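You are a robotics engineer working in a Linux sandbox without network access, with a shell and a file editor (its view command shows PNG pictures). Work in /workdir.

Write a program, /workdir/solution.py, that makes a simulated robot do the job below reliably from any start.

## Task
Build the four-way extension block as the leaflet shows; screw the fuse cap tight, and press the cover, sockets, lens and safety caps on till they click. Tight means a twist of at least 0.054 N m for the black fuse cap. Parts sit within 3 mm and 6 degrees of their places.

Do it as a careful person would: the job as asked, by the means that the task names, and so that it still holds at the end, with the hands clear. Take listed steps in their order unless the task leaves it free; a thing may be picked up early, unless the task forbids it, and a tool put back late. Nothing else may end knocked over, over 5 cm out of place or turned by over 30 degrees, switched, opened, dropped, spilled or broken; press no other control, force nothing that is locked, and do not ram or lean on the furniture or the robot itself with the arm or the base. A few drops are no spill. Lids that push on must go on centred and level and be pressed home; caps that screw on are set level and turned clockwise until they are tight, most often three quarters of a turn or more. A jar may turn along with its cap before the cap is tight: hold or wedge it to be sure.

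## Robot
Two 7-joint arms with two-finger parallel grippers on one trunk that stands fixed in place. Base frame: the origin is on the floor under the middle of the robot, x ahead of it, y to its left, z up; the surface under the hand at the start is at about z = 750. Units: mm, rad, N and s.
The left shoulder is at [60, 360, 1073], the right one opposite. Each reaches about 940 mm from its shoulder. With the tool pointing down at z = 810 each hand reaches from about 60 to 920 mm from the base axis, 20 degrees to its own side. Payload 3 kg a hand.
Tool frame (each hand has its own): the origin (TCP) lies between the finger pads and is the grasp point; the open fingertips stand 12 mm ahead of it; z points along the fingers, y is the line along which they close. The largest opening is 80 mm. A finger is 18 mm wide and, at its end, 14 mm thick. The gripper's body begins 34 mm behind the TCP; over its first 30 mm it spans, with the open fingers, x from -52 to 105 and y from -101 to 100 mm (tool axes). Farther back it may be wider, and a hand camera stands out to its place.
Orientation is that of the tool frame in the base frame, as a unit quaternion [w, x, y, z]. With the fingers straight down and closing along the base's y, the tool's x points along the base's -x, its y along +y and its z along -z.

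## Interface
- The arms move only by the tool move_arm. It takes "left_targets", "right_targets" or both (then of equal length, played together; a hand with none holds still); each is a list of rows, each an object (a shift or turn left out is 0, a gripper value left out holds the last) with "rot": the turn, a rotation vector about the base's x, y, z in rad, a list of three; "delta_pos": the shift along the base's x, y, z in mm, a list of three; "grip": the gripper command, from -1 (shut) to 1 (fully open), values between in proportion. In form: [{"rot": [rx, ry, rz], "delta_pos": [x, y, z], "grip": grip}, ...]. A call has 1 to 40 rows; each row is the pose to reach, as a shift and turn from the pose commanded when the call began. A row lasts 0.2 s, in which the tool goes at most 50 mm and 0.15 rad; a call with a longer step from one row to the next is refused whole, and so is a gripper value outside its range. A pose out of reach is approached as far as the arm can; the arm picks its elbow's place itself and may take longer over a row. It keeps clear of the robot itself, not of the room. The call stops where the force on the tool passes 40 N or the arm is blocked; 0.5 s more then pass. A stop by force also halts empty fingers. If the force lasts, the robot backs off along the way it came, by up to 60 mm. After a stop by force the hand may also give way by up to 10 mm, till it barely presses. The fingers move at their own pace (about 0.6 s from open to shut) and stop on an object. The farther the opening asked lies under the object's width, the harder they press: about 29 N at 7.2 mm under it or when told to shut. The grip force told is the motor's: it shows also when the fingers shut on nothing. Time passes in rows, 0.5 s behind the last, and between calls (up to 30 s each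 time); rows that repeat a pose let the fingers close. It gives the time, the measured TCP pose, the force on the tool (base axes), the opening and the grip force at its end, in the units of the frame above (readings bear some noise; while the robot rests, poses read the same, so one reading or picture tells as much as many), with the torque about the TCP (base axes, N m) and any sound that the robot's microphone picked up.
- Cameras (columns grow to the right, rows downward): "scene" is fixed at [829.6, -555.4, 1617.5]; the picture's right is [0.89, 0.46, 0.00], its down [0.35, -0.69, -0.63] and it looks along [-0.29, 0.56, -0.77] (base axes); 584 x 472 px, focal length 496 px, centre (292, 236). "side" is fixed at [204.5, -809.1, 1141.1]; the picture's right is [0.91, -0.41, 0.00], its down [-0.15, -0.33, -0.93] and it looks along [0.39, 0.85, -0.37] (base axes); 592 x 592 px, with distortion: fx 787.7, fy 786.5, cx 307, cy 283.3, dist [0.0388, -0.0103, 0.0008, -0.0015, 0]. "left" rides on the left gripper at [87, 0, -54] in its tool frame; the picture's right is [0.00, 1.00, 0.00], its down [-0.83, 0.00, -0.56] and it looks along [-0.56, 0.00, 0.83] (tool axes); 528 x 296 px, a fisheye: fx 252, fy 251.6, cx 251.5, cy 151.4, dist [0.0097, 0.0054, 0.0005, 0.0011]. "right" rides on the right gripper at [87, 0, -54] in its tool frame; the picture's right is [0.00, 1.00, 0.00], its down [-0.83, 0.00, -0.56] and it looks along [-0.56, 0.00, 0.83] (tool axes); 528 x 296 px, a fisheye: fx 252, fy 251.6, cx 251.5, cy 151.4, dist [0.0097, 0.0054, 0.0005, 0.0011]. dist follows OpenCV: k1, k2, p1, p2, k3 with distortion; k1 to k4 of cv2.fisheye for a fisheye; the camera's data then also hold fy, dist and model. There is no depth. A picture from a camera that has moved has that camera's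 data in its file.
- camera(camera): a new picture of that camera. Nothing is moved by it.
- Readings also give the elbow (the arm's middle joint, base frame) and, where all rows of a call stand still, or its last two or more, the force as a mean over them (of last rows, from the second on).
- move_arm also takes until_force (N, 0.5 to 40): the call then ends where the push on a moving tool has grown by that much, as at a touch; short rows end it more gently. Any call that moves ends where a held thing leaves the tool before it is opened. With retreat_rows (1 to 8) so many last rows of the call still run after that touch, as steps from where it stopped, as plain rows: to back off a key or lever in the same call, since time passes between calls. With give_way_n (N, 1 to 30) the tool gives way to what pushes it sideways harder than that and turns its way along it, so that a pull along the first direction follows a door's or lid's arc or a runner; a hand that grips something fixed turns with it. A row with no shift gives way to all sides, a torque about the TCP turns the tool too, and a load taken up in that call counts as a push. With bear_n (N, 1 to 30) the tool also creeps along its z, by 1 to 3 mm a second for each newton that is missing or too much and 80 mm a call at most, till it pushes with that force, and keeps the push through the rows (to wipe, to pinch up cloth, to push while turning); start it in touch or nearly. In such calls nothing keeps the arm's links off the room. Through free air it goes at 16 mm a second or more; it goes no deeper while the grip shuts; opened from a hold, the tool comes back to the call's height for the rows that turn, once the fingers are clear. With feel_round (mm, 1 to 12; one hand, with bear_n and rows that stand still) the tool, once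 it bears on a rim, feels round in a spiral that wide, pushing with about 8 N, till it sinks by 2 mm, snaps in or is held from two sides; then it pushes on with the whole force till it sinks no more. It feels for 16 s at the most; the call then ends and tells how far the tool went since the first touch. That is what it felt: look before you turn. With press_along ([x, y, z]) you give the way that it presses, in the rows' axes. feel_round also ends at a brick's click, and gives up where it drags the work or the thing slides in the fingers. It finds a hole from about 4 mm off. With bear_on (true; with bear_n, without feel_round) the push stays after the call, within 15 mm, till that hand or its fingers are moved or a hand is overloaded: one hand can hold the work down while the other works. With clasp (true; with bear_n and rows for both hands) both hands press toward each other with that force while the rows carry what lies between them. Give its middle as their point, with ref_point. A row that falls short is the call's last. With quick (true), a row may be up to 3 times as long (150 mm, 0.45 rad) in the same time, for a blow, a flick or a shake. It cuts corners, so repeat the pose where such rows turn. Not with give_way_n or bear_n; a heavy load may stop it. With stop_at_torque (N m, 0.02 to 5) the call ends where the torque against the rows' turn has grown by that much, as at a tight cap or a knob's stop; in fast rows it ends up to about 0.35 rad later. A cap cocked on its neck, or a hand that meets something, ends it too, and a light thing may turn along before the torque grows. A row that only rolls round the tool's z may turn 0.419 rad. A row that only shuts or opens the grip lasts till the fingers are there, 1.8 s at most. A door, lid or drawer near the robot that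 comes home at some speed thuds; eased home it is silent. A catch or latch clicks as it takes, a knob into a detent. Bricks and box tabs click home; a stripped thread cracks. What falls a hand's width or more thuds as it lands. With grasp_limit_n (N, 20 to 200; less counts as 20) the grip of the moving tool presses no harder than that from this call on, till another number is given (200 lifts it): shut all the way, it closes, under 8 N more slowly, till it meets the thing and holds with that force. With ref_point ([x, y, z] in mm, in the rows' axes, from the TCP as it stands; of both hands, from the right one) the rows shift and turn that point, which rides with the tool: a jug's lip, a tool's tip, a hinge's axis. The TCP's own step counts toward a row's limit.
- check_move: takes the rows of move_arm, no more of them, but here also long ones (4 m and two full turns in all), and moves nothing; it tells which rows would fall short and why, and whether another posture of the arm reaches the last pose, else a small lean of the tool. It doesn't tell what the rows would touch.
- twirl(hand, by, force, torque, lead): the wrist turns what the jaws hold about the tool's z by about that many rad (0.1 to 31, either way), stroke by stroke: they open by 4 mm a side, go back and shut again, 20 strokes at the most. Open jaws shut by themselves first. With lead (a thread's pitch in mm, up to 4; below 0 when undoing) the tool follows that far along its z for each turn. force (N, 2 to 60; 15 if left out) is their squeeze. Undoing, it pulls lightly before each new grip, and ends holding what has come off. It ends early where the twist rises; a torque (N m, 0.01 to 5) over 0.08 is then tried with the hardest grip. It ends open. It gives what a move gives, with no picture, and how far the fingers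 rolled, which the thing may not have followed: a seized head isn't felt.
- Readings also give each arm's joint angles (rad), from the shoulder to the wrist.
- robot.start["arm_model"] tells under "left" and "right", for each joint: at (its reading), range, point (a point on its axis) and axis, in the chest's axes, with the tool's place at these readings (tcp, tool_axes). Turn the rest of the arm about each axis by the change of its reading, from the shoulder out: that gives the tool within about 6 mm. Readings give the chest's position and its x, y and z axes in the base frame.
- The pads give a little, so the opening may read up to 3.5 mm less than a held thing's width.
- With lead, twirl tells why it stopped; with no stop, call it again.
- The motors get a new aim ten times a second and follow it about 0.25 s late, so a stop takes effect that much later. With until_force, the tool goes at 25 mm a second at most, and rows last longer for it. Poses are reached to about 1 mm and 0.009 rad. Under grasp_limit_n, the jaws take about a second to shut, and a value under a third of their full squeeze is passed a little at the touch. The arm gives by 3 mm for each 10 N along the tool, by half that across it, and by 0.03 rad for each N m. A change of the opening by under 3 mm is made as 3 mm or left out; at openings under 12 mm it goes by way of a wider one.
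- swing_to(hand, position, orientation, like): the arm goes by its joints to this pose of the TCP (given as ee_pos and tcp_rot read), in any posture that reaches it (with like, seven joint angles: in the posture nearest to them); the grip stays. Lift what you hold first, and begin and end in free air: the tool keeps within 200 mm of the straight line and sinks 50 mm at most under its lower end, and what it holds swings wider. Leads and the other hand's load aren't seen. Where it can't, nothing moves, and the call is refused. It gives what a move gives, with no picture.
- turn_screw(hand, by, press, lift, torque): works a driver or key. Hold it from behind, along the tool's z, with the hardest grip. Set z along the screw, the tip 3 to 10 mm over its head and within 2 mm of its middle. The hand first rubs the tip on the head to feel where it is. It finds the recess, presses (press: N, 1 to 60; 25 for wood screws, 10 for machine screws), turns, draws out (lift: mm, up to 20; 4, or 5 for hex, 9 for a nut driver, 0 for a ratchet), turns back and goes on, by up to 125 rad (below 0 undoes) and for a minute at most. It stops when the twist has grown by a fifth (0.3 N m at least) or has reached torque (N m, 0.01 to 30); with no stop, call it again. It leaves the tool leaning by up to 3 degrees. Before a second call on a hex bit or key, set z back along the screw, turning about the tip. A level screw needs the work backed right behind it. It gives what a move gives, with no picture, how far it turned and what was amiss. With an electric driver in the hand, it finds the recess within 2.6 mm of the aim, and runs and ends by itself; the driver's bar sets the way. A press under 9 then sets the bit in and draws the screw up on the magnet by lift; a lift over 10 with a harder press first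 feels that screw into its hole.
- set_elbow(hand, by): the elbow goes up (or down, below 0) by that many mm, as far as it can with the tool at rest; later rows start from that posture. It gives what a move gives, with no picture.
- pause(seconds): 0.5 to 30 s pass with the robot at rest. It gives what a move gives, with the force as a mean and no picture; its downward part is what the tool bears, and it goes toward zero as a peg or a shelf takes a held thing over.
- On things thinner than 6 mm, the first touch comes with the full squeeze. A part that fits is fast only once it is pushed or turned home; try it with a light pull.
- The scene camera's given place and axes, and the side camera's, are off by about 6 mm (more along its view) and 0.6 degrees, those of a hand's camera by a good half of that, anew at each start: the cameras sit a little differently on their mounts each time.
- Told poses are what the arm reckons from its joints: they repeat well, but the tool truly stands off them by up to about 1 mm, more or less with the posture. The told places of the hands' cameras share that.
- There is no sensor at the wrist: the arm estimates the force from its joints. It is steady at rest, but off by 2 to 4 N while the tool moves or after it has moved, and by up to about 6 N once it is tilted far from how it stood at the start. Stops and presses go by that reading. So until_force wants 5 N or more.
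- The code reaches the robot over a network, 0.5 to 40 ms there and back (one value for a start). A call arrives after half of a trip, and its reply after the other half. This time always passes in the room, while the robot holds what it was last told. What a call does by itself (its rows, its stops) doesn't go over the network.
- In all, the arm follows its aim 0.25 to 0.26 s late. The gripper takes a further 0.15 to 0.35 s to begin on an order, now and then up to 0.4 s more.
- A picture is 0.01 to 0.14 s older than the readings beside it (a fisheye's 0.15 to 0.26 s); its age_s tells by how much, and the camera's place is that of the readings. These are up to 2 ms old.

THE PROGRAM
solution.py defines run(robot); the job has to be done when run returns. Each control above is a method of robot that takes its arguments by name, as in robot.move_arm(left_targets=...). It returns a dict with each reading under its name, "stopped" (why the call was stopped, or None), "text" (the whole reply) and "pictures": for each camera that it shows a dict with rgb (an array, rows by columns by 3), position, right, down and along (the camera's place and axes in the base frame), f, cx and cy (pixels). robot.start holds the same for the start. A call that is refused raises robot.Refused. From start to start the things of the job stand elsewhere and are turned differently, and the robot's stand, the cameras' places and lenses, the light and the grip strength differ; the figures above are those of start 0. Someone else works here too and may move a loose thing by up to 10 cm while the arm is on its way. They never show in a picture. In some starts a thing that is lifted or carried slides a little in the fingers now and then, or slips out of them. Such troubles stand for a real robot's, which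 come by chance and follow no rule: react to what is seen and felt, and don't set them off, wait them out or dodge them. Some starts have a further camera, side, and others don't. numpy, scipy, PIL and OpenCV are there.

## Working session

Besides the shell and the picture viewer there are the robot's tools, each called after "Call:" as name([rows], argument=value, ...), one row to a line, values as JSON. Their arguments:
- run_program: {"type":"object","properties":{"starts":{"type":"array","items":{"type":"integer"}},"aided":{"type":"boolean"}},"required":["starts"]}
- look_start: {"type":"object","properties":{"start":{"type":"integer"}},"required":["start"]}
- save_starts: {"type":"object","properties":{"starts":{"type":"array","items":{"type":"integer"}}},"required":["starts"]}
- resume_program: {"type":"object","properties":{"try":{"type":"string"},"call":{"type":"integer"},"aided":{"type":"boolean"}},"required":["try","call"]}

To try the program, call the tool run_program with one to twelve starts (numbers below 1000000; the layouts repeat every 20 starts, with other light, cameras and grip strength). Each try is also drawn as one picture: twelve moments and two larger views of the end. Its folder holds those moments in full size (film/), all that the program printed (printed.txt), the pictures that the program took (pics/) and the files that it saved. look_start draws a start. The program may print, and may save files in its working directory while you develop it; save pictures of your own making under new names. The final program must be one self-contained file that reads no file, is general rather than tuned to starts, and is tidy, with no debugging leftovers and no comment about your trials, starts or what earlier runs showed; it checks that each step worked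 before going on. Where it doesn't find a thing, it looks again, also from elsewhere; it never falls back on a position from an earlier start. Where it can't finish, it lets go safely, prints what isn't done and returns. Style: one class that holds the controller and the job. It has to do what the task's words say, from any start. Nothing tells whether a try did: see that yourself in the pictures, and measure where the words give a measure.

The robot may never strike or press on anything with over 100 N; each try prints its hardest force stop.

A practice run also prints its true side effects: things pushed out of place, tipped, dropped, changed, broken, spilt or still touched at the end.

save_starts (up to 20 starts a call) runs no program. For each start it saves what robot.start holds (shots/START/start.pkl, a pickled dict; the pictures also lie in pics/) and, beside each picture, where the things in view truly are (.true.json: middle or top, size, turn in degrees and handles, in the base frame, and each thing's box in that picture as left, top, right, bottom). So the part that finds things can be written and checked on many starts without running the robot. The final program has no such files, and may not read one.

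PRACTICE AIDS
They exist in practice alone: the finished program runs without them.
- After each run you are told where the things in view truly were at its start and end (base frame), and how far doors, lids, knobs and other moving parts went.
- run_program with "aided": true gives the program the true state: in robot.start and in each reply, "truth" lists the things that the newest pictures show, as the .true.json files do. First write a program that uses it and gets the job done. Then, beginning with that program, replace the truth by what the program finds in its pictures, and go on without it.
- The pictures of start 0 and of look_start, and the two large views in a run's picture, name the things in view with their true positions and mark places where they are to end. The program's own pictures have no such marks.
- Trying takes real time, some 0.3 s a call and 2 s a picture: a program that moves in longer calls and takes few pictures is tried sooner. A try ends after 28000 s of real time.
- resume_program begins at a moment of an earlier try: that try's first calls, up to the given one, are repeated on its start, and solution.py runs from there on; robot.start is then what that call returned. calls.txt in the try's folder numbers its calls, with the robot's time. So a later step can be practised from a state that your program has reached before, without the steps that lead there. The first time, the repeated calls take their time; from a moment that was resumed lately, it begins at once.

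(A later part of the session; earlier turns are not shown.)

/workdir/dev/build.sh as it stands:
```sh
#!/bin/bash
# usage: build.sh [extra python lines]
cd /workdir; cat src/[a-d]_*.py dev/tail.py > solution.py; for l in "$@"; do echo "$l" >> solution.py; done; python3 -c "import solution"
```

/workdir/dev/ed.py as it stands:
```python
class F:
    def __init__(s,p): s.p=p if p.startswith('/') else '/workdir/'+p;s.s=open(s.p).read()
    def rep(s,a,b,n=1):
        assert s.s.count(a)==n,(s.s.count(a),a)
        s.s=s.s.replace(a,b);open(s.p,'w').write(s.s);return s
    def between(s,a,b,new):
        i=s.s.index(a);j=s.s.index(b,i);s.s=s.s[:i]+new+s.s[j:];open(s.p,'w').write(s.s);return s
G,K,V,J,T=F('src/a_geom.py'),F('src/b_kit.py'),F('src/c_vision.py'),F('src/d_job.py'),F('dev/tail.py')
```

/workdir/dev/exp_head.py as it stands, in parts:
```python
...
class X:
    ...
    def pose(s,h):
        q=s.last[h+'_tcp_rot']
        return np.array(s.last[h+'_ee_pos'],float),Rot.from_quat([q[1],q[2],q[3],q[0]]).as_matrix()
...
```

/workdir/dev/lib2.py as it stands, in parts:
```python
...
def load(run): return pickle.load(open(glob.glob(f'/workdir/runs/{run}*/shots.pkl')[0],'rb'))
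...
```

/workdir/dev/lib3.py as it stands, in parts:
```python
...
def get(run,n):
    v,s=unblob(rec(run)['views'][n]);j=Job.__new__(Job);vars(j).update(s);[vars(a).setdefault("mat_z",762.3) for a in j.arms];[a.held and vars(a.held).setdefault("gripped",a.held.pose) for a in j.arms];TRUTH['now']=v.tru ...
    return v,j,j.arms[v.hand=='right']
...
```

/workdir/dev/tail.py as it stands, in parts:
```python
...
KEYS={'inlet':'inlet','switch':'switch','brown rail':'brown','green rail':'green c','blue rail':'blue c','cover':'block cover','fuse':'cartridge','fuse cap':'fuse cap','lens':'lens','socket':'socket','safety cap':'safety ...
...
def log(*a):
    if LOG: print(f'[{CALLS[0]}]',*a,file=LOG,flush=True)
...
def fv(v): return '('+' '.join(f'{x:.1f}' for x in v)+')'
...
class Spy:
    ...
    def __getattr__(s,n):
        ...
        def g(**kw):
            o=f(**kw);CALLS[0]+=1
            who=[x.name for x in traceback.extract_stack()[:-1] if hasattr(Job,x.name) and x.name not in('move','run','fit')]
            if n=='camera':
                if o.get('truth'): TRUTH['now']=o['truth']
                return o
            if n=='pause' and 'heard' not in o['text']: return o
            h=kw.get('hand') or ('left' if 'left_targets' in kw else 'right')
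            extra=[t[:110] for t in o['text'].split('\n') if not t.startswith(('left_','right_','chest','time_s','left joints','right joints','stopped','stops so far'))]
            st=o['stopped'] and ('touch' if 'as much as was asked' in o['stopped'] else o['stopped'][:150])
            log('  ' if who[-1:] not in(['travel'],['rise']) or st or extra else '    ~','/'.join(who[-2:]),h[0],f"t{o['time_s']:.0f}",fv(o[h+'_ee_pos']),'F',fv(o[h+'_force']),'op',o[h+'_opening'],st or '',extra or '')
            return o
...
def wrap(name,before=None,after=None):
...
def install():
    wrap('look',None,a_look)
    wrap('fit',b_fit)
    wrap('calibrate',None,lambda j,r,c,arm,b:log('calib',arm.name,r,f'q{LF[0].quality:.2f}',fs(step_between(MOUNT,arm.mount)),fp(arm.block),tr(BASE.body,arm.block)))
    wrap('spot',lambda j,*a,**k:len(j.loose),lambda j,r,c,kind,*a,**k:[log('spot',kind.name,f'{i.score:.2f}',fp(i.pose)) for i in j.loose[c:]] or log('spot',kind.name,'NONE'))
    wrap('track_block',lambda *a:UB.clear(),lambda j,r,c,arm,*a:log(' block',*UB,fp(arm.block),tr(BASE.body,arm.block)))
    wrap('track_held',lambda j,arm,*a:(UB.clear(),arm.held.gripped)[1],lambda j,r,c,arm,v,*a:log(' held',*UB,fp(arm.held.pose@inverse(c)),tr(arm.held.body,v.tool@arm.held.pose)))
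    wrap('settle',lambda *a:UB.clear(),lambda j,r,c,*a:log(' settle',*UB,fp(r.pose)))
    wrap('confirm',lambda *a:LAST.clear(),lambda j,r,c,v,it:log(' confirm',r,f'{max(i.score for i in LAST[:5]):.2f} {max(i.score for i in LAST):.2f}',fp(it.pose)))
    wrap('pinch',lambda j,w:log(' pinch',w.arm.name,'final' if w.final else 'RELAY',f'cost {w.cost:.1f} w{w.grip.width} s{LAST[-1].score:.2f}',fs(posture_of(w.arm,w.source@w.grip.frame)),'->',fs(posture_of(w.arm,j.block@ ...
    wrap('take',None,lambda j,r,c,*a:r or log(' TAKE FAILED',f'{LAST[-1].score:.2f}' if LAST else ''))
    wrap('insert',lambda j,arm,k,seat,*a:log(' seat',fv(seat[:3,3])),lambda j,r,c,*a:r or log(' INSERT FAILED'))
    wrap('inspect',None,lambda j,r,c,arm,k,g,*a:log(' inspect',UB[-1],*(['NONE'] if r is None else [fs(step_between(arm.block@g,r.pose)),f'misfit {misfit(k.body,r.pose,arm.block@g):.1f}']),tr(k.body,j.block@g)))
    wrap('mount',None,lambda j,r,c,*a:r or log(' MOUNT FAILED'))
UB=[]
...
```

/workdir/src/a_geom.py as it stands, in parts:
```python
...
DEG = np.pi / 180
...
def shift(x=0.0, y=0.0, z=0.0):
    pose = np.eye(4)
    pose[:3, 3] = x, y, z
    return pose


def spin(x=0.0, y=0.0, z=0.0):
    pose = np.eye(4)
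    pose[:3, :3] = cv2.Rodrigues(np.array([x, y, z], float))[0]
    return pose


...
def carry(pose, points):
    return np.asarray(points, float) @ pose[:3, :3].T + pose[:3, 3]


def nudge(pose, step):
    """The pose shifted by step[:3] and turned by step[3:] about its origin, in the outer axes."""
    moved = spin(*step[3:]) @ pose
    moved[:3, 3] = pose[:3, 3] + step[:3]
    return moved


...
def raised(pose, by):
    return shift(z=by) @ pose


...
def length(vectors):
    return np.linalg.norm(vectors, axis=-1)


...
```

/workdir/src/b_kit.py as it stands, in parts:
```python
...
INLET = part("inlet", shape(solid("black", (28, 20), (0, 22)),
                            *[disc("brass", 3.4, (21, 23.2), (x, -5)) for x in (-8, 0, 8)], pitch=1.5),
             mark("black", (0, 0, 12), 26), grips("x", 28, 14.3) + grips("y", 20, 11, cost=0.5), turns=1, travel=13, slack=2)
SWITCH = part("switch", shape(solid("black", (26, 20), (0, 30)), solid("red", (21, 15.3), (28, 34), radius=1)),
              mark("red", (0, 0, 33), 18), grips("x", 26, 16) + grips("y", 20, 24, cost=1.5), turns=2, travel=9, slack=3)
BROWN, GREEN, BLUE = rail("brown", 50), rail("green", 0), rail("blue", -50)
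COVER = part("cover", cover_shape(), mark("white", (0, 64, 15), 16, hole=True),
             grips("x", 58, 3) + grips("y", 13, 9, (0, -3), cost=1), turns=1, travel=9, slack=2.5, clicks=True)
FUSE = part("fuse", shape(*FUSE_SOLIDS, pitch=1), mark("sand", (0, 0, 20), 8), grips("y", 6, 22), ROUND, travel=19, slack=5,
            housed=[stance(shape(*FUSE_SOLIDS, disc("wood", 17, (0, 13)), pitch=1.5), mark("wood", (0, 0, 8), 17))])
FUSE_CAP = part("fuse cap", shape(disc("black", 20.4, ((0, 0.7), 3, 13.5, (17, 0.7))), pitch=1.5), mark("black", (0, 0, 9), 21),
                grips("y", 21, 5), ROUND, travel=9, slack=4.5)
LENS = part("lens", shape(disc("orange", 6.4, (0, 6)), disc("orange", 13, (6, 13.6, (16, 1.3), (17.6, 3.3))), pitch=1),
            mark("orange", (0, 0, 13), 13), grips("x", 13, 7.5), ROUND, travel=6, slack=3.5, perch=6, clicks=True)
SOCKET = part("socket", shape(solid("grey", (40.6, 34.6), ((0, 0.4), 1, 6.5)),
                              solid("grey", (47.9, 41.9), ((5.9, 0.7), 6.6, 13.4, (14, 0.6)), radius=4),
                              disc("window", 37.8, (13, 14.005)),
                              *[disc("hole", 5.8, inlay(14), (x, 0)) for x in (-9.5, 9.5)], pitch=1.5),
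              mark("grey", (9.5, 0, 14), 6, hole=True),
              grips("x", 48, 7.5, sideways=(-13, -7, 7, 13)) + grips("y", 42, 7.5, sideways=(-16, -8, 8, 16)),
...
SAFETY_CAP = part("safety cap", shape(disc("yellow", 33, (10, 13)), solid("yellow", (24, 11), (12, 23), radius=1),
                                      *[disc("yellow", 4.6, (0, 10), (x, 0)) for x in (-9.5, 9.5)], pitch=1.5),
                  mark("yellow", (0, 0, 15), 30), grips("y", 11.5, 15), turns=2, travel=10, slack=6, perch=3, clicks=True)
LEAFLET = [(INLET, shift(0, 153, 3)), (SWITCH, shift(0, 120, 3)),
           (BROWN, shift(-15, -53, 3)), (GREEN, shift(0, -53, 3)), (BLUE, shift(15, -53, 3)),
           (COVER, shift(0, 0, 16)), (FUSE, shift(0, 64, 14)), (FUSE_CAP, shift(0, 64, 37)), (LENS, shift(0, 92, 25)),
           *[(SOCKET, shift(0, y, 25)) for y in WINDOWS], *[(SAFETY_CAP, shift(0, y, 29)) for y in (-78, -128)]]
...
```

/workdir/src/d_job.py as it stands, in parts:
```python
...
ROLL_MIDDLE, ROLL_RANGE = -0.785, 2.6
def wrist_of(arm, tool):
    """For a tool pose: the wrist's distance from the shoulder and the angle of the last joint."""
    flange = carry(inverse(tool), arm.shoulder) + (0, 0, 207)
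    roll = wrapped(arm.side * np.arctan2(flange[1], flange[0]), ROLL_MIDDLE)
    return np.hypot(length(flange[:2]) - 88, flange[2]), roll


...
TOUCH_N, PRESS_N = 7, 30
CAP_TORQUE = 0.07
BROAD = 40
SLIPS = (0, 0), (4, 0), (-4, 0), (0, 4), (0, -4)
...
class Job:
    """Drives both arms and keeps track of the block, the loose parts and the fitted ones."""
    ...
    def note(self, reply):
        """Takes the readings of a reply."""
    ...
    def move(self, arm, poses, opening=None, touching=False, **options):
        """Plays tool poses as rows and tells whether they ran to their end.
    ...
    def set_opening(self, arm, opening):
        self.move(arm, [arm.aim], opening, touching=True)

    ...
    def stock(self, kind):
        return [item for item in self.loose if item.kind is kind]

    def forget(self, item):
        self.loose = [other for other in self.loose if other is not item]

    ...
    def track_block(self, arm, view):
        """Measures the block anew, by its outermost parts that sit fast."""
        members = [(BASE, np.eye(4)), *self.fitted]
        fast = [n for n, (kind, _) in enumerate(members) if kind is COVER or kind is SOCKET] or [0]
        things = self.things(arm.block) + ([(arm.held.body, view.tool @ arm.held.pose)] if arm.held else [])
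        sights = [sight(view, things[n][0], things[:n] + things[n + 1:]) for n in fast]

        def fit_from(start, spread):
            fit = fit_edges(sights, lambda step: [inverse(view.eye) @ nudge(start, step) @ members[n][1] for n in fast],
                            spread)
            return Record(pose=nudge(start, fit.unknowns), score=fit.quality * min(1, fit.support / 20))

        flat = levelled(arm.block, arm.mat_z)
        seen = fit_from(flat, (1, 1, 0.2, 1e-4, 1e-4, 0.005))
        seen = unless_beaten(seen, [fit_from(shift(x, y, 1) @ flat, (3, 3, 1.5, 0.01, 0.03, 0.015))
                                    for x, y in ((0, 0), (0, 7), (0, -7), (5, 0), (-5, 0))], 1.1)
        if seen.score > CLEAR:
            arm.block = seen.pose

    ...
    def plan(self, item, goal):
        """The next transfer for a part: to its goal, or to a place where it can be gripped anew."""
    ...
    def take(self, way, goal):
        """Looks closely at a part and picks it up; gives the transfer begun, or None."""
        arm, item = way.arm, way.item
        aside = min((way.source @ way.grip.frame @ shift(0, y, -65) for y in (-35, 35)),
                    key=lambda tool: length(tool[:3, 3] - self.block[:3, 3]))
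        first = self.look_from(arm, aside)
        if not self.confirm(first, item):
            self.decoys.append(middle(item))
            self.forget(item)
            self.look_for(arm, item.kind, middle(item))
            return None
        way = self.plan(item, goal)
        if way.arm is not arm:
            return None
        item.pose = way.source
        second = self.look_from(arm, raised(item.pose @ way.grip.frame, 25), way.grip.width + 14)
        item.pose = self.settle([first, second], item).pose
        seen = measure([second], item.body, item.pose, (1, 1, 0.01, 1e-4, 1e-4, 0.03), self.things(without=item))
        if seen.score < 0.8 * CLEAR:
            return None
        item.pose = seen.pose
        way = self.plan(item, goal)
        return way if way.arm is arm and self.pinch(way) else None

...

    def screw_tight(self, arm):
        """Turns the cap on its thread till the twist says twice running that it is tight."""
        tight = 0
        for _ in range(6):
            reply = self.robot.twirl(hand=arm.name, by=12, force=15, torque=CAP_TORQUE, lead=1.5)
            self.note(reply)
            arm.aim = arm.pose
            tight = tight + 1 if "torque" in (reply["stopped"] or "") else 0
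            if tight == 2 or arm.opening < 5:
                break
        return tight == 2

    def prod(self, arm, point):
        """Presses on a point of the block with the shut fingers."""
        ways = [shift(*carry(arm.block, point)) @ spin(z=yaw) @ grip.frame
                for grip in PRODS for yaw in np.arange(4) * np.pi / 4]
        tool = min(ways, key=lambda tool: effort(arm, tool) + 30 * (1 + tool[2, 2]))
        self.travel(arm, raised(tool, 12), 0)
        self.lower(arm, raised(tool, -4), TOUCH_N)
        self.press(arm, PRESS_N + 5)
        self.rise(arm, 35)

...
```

```bash
cd /workdir; cat runs/009_start2/log.txt | grep -v '^\[[0-9]*\]     r t.* op [0-9.]*  $' | cut -c1-200
```

```text
[0] start (580.2 63.7 816.0|0.0 -0.1 45.6) T 0.05 Fz 0.8 g 34.1 [([581.0, 64.0, 808.0], -59.0, 0, [800.0, 817.0], {})] [-90.0] []
[1]     r t437 (580.3 64.3 815.4) F (-1.2 2.4 -0.1) op 31.9  ['fingers rolled: 2.007', 'strokes: 2']
[1] tw (580.3 64.3 815.4|-0.1 -0.1 -69.6) T 0.07 Fz -0.1 g 0.1 [([581.0, 63.0, 808.0], -175.0, 0, [799.0, 816.0], {})] [-90.0] []
[2]     r t460 (580.6 63.9 815.2) F (-0.6 1.1 0.4) op 31.9  ['fingers rolled: 2.007', 'strokes: 2']
[2] tw (580.6 63.9 815.2|-0.4 -0.2 -63.6) T 0.03 Fz 0.3 g 0.1 [([581.0, 64.0, 807.0], 71.0, 0, [799.0, 816.0], {})] [-90.0] []
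[3]     r t482 (580.8 63.7 815.4) F (-2.3 1.9 -0.2) op 31.9  ['fingers rolled: 2.007', 'strokes: 2']
[3] tw (580.8 63.7 815.4|-0.4 -0.0 -57.6) T 0.04 Fz -0.2 g 0.0 [([581.0, 63.0, 807.0], -43.0, 0, [798.0, 815.0], {})] [-90.0] []
[4]     r t504 (580.6 63.8 814.5) F (-2.1 1.7 -0.8) op 31.9  ['fingers rolled: 2.007', 'strokes: 3']
[4] tw (580.6 63.8 814.5|-0.7 0.6 -51.3) T -0.07 Fz -0.8 g 0.1 [([581.0, 63.0, 806.0], -158.0, 0, [798.0, 815.0], {})] [-90.0] []
[5]     r t526 (580.7 62.9 813.6) F (-0.4 1.0 -0.8) op 31.9  ['fingers rolled: 2.007', 'strokes: 3']
[5] tw (580.7 62.9 813.6|-0.8 1.1 -44.4) T 0.04 Fz -0.8 g 0.2 [([580.0, 63.0, 806.0], 88.0, 0, [797.0, 814.0], {})] [-90.0] []
[6]     r t549 (580.2 63.1 812.7) F (-1.0 1.9 0.2) op 32.1  ['fingers rolled: 2.007', 'strokes: 3']
[6] tw (580.2 63.1 812.7|-0.8 1.1 -37.8) T 0.01 Fz 0.2 g 0.1 [([580.0, 63.0, 805.0], -29.0, 0, [797.0, 814.0], {})] [-90.0] []
[7]     r t572 (580.0 63.3 811.8) F (-0.2 3.1 -0.1) op 32.3  ['fingers rolled: 2.007', 'strokes: 3']
[7] tw (580.0 63.3 811.8|-0.8 1.3 -31.5) T -0.07 Fz -0.1 g 0.1 [([580.0, 63.0, 805.0], -145.0, 0, [796.0, 813.0], {})] [-90.0] []
[8]     r t595 (579.9 64.2 810.7) F (-1.2 0.8 1.1) op 32.3  ['fingers rolled: 2.007', 'strokes: 3']
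[8] tw (579.9 64.2 810.7|-0.7 1.0 -24.8) T -0.07 Fz 1.1 g 0.1 [([580.0, 64.0, 804.0], 101.0, 0, [796.0, 813.0], {})] [-90.0] []
[9]     r t611 (579.7 64.1 810.1) F (-0.9 2.0 0.2) op 32.3  ['fingers rolled: 2.007', 'strokes: 2']
[9] tw (579.7 64.1 810.1|-0.7 0.9 -79.4) T -0.02 Fz 0.2 g 0.0 [([580.0, 64.0, 804.0], -13.0, 0, [795.0, 812.0], {})] [-90.0] []
[10]     r t632 (579.7 64.0 809.7) F (-2.1 3.0 0.2) op 32.1 the twist at the wrist rose to the torque asked for ['fingers rolled: 0.559', 'strokes: 2']
[10] tw (579.7 64.0 809.7|-0.6 1.0 2.6) T -0.04 Fz 0.2 g 0.0 [([580.0, 64.0, 804.0], -51.0, 0, [795.0, 812.0], {})] [-90.0] []
[11]    set_opening r t634 (579.7 64.0 809.7) F (-2.1 3.0 0.2) op 19.9  
[11] shut (579.7 64.0 809.7|-0.6 1.0 2.6) T -0.05 Fz 0.2 g 34.4 [([580.0, 64.0, 804.0], -51.0, 0, [795.0, 812.0], {})] [-90.0] []
[12] roll (579.7 64.0 809.7|-0.5 1.0 0.0) T 0.06 Fz 0.5 g 34.2 [([580.0, 64.0, 804.0], -53.0, 0, [795.0, 812.0], {})] [-90.0] []
[13] roll (579.8 64.0 809.7|-0.4 1.0 -2.9) T 0.16 Fz 1.3 g 33.8 [([580.0, 64.0, 804.0], -56.0, 0, [795.0, 812.0], {})] [-90.0] []
[14] roll (579.7 64.1 809.6|-0.4 1.1 -5.7) T 0.04 Fz -0.6 g 33.7 [([580.0, 64.0, 804.0], -59.0, 0, [795.0, 812.0], {})] [-90.0] []
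[15] roll (579.7 64.0 809.7|-0.4 1.0 -3.2) T -0.07 Fz -0.7 g 34.3 [([580.0, 64.0, 804.0], -56.0, 0, [795.0, 812.0], {})] [-90.0] []
[16] roll (579.7 64.0 809.7|-0.5 1.0 -0.5) T -0.09 Fz -0.1 g 33.8 [([580.0, 64.0, 804.0], -54.0, 0, [795.0, 812.0], {})] [-90.0] []
[17] roll (579.7 64.0 809.7|-0.6 0.9 2.3) T -0.07 Fz 0.7 g 33.9 [([580.0, 64.0, 804.0], -51.0, 0, [795.0, 812.0], {})] [-90.0] []
[18] roll (579.7 64.0 809.7|-0.6 1.0 5.2) T -0.08 Fz -0.7 g 34.1 [([580.0, 64.0, 804.0], -48.0, 0, [795.0, 812.0], {})] [-90.0] []
[19] roll (579.7 64.0 809.7|-0.6 1.0 8.1) T -0.05 Fz -0.5 g 34.2 [([580.0, 64.0, 804.0], -45.0, 0, [795.0, 812.0], {})] [-90.0] []
[20] roll (579.7 64.0 809.7|-0.7 0.9 11.0) T 0.01 Fz -1.7 g 33.7 [([580.0, 64.0, 804.0], -42.0, 0, [795.0, 812.0], {})] [-90.0] []
[21] roll (579.7 64.0 809.8|-0.7 0.8 13.8) T 0.0 Fz 0.9 g 33.8 [([580.0, 64.0, 804.0], -39.0, 0, [795.0, 812.0], {})] [-90.0] []
[22] roll (579.6 64.0 809.8|-0.7 0.8 16.8) T 0.0 Fz -0.7 g 33.7 [([580.0, 64.0, 804.0], -36.0, 0, [795.0, 812.0], {})] [-90.0] []
[23] roll (579.6 64.0 809.8|-0.6 0.9 13.9) T 0.09 Fz -0.3 g 34.3 [([580.0, 64.0, 804.0], -39.0, 0, [795.0, 812.0], {})] [-90.0] []
[24] roll (579.6 64.0 809.7|-0.5 0.9 11.3) T -0.01 Fz -1.7 g 33.9 [([580.0, 64.0, 804.0], -42.0, 0, [795.0, 812.0], {})] [-90.0] []
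[25] roll (579.6 64.0 809.7|-0.5 0.9 8.4) T 0.05 Fz 0.4 g 34.3 [([580.0, 64.0, 804.0], -45.0, 0, [795.0, 812.0], {})] [-90.0] []
[26] roll (579.6 64.1 809.7|-0.5 1.0 5.6) T 0.01 Fz 0.9 g 34.0 [([580.0, 64.0, 804.0], -48.0, 0, [795.0, 812.0], {})] [-90.0] []
[27] roll (579.6 64.1 809.7|-0.5 1.0 2.7) T 0.0 Fz 1.4 g 33.7 [([580.0, 64.0, 804.0], -50.0, 0, [795.0, 812.0], {})] [-90.0] []
[28] roll (579.7 64.0 809.7|-0.5 1.0 0.0) T -0.01 Fz 0.0 g 34.2 [([580.0, 64.0, 804.0], -53.0, 0, [795.0, 812.0], {})] [-90.0] []
[29] roll (579.7 64.1 809.7|-0.3 1.0 -2.7) T 0.1 Fz -0.9 g 34.0 [([580.0, 64.0, 804.0], -56.0, 0, [795.0, 812.0], {})] [-90.0] []
[30] roll (579.6 64.3 809.6|-0.3 0.8 -5.7) T 0.08 Fz 1.2 g 34.1 [([580.0, 64.0, 804.0], -59.0, 0, [795.0, 812.0], {})] [-90.0] []
[31] roll (579.8 64.3 809.6|-0.2 0.9 -8.6) T 0.11 Fz -0.3 g 33.9 [([580.0, 64.0, 804.0], -60.0, 0, [795.0, 812.0], {})] [-90.0] []
[32] roll (579.9 64.3 809.6|-0.4 1.1 -11.4) T 0.18 Fz 0.4 g 33.5 [([580.0, 64.0, 804.0], -60.0, 0, [795.0, 812.0], {})] [-90.0] []
[33] roll (579.8 64.4 809.6|-0.5 1.0 -14.1) T 0.17 Fz 0.0 g 34.2 [([580.0, 64.0, 804.0], -60.0, 0, [795.0, 812.0], {})] [-90.0] []
[34] roll (579.7 64.4 809.6|-0.2 1.0 -17.0) T 0.22 Fz -0.2 g 33.7 [([580.0, 64.0, 804.0], -60.0, 0, [795.0, 812.0], {})] [-90.0] []
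[35] roll (579.9 64.5 809.6|-0.5 1.1 -19.6) T 0.38 Fz 0.0 g 33.5 [([580.0, 64.0, 804.0], -60.0, 0, [795.0, 812.0], {})] [-90.0] []
[36] roll (579.7 64.6 809.6|-0.5 0.8 -22.6) T 0.42 Fz 1.2 g 34.2 [([580.0, 64.0, 804.0], -60.0, 0, [795.0, 812.0], {})] [-90.0] []
[37] roll (579.6 64.8 809.5|-0.4 1.0 -25.5) T 0.3 Fz -0.9 g 34.2 [([580.0, 64.0, 804.0], -60.0, 0, [795.0, 812.0], {})] [-90.0] []
[38] roll (579.7 64.7 809.5|-0.4 0.8 -28.7) T 0.14 Fz -1.8 g 34.4 [([580.0, 64.0, 804.0], -60.0, 0, [795.0, 812.0], {})] [-90.0] []
[39]    set_opening r t689 (579.8 64.8 809.5) F (-1.4 0.2 0.1) op 32.1  
[39] open (579.8 64.8 809.5|-0.6 1.2 -28.7) T 0.03 Fz 0.1 g 0.1 [([580.0, 64.0, 804.0], -60.0, 0, [795.0, 812.0], {})] [-90.0] []
[40]     r t702 (579.9 64.7 809.6) F (-0.9 2.3 -1.5) op 32.5 the twist at the wrist rose to the torque asked for ['fingers rolled: 0.0', 'strokes: 2']
[40] tw0.07 (579.9 64.7 809.6|-0.4 1.3 -29.1) T -0.06 Fz -1.5 g 0.1 [([580.0, 64.0, 804.0], -55.0, 0, [795.0, 812.0], {})] [-90.0] []
[41]     r t716 (580.2 64.2 809.5) F (-1.4 0.7 -0.5) op 33.1 the twist at the wrist rose to the torque asked for ['fingers rolled: 0.035', 'strokes: 2']
[41] tw0.1 (580.3 64.2 809.5|0.1 1.1 -42.3) T 0.09 Fz -0.5 g 0.1 [([580.0, 64.0, 804.0], -58.0, 0, [795.0, 812.0], {})] [-90.0] []
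[42]     r t728 (580.2 64.3 809.5) F (-0.3 1.3 1.7) op 31.9 the twist at the wrist rose to the torque asked for ['fingers rolled: 0.035', 'strokes: 2']
[42] tw0.15 (580.2 64.3 809.5|0.3 0.9 -46.3) T 0.02 Fz 1.7 g 0.0 [([580.0, 64.0, 804.0], -59.0, 0, [795.0, 812.0], {})] [-90.0] []
[43]     r t751 (580.3 64.3 809.8) F (-1.2 1.3 1.0) op 31.9 the twist at the wrist rose to the torque asked for ['fingers rolled: 0.855', 'strokes: 2']
[43] tw0.25 (580.3 64.3 809.8|0.6 1.0 -48.1) T -0.06 Fz 1.0 g 0.1 [([580.0, 64.0, 804.0], -60.0, 0, [795.0, 812.0], {})] [-90.0] []
[43] END cpu 2
```

```bash
cd /workdir/dev
python3 - <<'E'
from ed import *
J.rep("(5, 0), (-5, 0))], 1.1)","(5, 0), (-5, 0))])")
K.rep("shift(0, 64, 37)","shift(0, 64, 33.3)").rep("ROUND, travel=9, slack=4.5)","ROUND, travel=13, slack=8.5)")
J.rep("CAP_TORQUE = 0.07\n","CAP_TORQUE, CAP_PITCH, CAP_TURNS = 0.12, 1.5, 3\n")
J.between("    def screw_tight","    def prod",'''    def twirl(self, arm, by):
        """Turns the fuse cap; gives how far the fingers rolled and whether the twist stopped them."""
        reply = self.robot.twirl(hand=arm.name, by=by, torque=CAP_TORQUE, lead=float(np.sign(by)) * CAP_PITCH)
        self.note(reply)
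        arm.aim = arm.pose
        return reply["fingers rolled"], "torque" in (reply["stopped"] or "")

    def screw_tight(self, arm):
        """Runs the cap down its whole thread and gives it a last twist; tells whether it is tight."""
        rolled = 0
        for _ in range(8):
            turn, stopped = self.twirl(arm, 24)
            rolled += turn
            if arm.opening < 5:
                return False
            if stopped and turn < 0.5 and rolled > (CAP_TURNS - 0.7) * 2 * np.pi:
                self.set_opening(arm, 0)
                self.move(arm, [arm.aim @ spin(z=0.03 * n) for n in range(1, 6)], touching=True)
                return True
            if stopped and turn < 0.5:
                self.twirl(arm, -rolled - 0.5)
                rolled = 0
        return False

''')
J.rep('''        aside = min((way.source @ way.grip.frame @ shift(0, y, -65) for y in (-35, 35)),
                    key=lambda tool: length(tool[:3, 3] - self.block[:3, 3]))
''','''        aside = min((nudge(way.source @ way.grip.frame, np.array([0, 0, 60, 0, 0, turn])) for turn in (-0.8, 0.8)),
                    key=lambda tool: abs(wrist_of(arm, tool)[1] - ROLL_MIDDLE))
''')
J.rep("nudge(way.source @ way.grip.frame, np.array([0, 0, 60, 0, 0, turn]))","raised(way.source @ way.grip.frame @ spin(z=turn), 55)")
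T.rep("    wrap('mount'","    wrap('screw_tight',lambda *a:log(' capyaw',[t['yaw'] for t in TRUTH.get('now',[]) if 'fuse cap' in t['name']]))\n    wrap('mount'")
T.rep("            h=kw.get('hand')","            if n=='twirl' and 'fingers rolled' not in o: log(list(o));o['fingers rolled']=float(o['text'].split('fingers rolled:')[1].split()[0])\n            h=kw.get('hand')")
E
./build.sh; cat > tplan.py <<'E'
from lib3 import *
HOME={FUSE_CAP:[(120,-220,0)],INLET:[(115,340,0)],BLUE:[(45,305,6)],BROWN:[(-55,305,6)],GREEN:[(-5,305,6)],FUSE:[(115,220,0)],SOCKET:[(-45,-230,0),(-45,-305,0),(37,-230,0),(37,-305,0)],LENS:[(120,-275,6)],SWITCH:[(115,275,0)],COVER:[(110,0,0)],SAFETY_CAP:[(-45,-380,3),(37,-380,3)]}
def layout(s):
    th={}
    for f in glob.glob(f'../shots/{s}/pics/*.true.json'):
        for t in json.load(open(f))['things']: th[(t['name'],tuple(t.get('centre',[0])))]=t
    j=Job(Record(start=pickle.load(open(f'../shots/{s}/start.pkl','rb'))))
    c=[t for t in th.values() if 'block cover' in t['name']][0]['centre'];j.block=shift(c[0]-110,c[1],762)
    for k in HOME:
        L=[t for t in th.values() if KEYS[k.name] in t['name'] and 'yaw' in t]
        P=[shift(*t['centre'][:2],t['foot_top_z'][0]+t['tilt']*.5)@spin(y=-t['tilt']*DEG)@spin(z=(t['yaw']+90)*DEG) for t in L]
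        for h in HOME[k]:
            if len(P)<len(HOME[k]) and all(length(p[:2,3]-carry(j.block,h)[:2])>9 for p in P): P.append(j.block@shift(*h))
        j.loose+=[Record(kind=k,body=k.body,pose=p) for p in P]
    cv=j.covered;hold=[(115,220),(120,-275),(-45,-380),(37,-380)]+[(x,y) for x in (45,-5,-55) for y in (220,390)]
    j.covered=cv[(np.abs(cv[:,:2])<(42,178)).all(1)|np.any([length(cv[:,:2]-h)<15 for h in hold],0)]
    return j
if __name__=='__main__':
  for s in map(int,sys.argv[1:]) if sys.argv[1:] else range(20):
    j=layout(s);out=[];t0=time.time()
    for kind,goal in LEAFLET:
        for _ in range(3):
            w=min([j.plan(i,goal) for i in j.stock(kind)],key=lambda w:w.cost+w.item.pose[2,3]/10)
            if w.arm is None: out.append(kind.name+' NOPLAN');break
            tl=np.arccos(-w.grip.frame[2,2])/DEG
            if w.cost>1.25: out.append(f"{kind.name} {w.arm.name[0]} c{w.cost:.1f} w{w.grip.width} t{tl:.0f}"+('' if w.final else ' RELAY'+fv(w.target[:2,3])))
            if w.final: break
            w.item.pose=j.block@w.target
        j.forget(w.item);j.fitted.append((kind,goal))
    print(s,fv(j.block[:2,3]),f'{time.time()-t0:.0f}s','; '.join(out),flush=True)
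E
OMP_NUM_THREADS=1 timeout 570 python3 tplan.py
```

```text
Traceback (most recent call last):
  File "/workdir/dev/tplan.py", line 2, in <module>
    HOME={FUSE_CAP:[(120,-220,0)],INLET:[(115,340,0)],BLUE:[(45,305,6)],BROWN:[(-55,305,6)],GREEN:[(-5,305,6)],FUSE:[(115,220,0)],SOCKET:[(-45,-230,0),(-45,-305,0),(37,-230,0),(37,-305,0)],LENS:[(120,-275,6)],SWITCH:[(115,275,0)],COVER:[(110,0,0)],SAFETY_CAP:[(-45,-380,3),(37,-380,3)]}
         ^^^^^^^^^^^^^^^^^^^^^^^^^^^^^^^^^^^^^^^^^^^^^^^^^^^^^^^^^^^^^^^^^^^^^^^^^^^^^^^^^^^^^^^^^^^^^^^^^^^^^^^^^^^^^^^^^^^^^^^^^^^^^^^^^^^^^^^^^^^^^^^^^^^^^^^^^^^^^^^^^^^^^^^^^^^^^^^^^^^^^^^^^^^^^^^^^^^^^^^^^^^^^^^^^^^^^^^^^^^^^^^^^^^^^^^^^^^^^^^^^^^^^^^^^^^^^^^^^^^^^^^^^^^^^^^^^^^^^
TypeError: unhashable type: 'types.SimpleNamespace'
```

```bash
cd /workdir/dev && sed -i -E '2s/([A-Z_]+):\[/\1.name:[/g; s/for k in HOME:/for k in ALLK[1:]:/; s/HOME\[k\]/HOME[k.name]/g' tplan.py && export OMP_NUM_THREADS=1 && (timeout 550 python3 tplan.py 0 1 2 3 4 5 6 7 9 10 & timeout 550 python3 tplan.py 8 11 12 13 14 15 16 17 18 19; wait)
```

```text
0 (580.0 50.0) 3s 
8 (730.0 150.0) 5s inlet l c1.4 w28 t7; cover l c2.3 w13 t7; fuse cap r c5.0 w21 t21 RELAY(-76.0 -160.0); lens r c14.4 w13 t14 RELAY(-76.0 -160.0); socket l c1.4 w42 t7; socket r c1.3 w48 t7; socket r c3.4 w42 t0 RELAY(-76.0 -240.0)
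1 (630.0 100.0) 4s 
11 (580.0 100.0) 3s 
2 (580.0 0.0) 3s 
12 (580.0 0.0) 2s 
3 (730.0 0.0) 3s blue rail l c2.1 w16 t14; cover r c4.5 w13 t28; fuse cap r c3.8 w21 t7 RELAY(-76.0 0.0); lens r c1.3 w13 t7
13 (680.0 50.0) 3s cover l c1.3 w58 t7
4 (580.0 50.0) 3s 
14 (680.0 150.0) 5s fuse cap r c3.5 w21 t7 RELAY(-76.0 -160.0); lens l c5.8 w13 t42
15 (630.0 -50.0) 2s 
16 (630.0 150.0) 4s fuse cap r c3.1 w21 t0 RELAY(-76.0 -160.0); lens r c1.9 w13 t14
17 (580.0 0.0) 2s 
18 (580.0 100.0) 3s 
5 (580.0 0.0) 17s socket r c4.3 w42 t14 RELAY(-76.0 -240.0)
19 (580.0 100.0) 3s 
6 (630.0 0.0) 2s 
7 (680.0 -50.0) 2s blue rail l c1.9 w16 t14; cover r c1.3 w58 t7
9 (580.0 100.0) 2s 
10 (580.0 -50.0) 2s 
```

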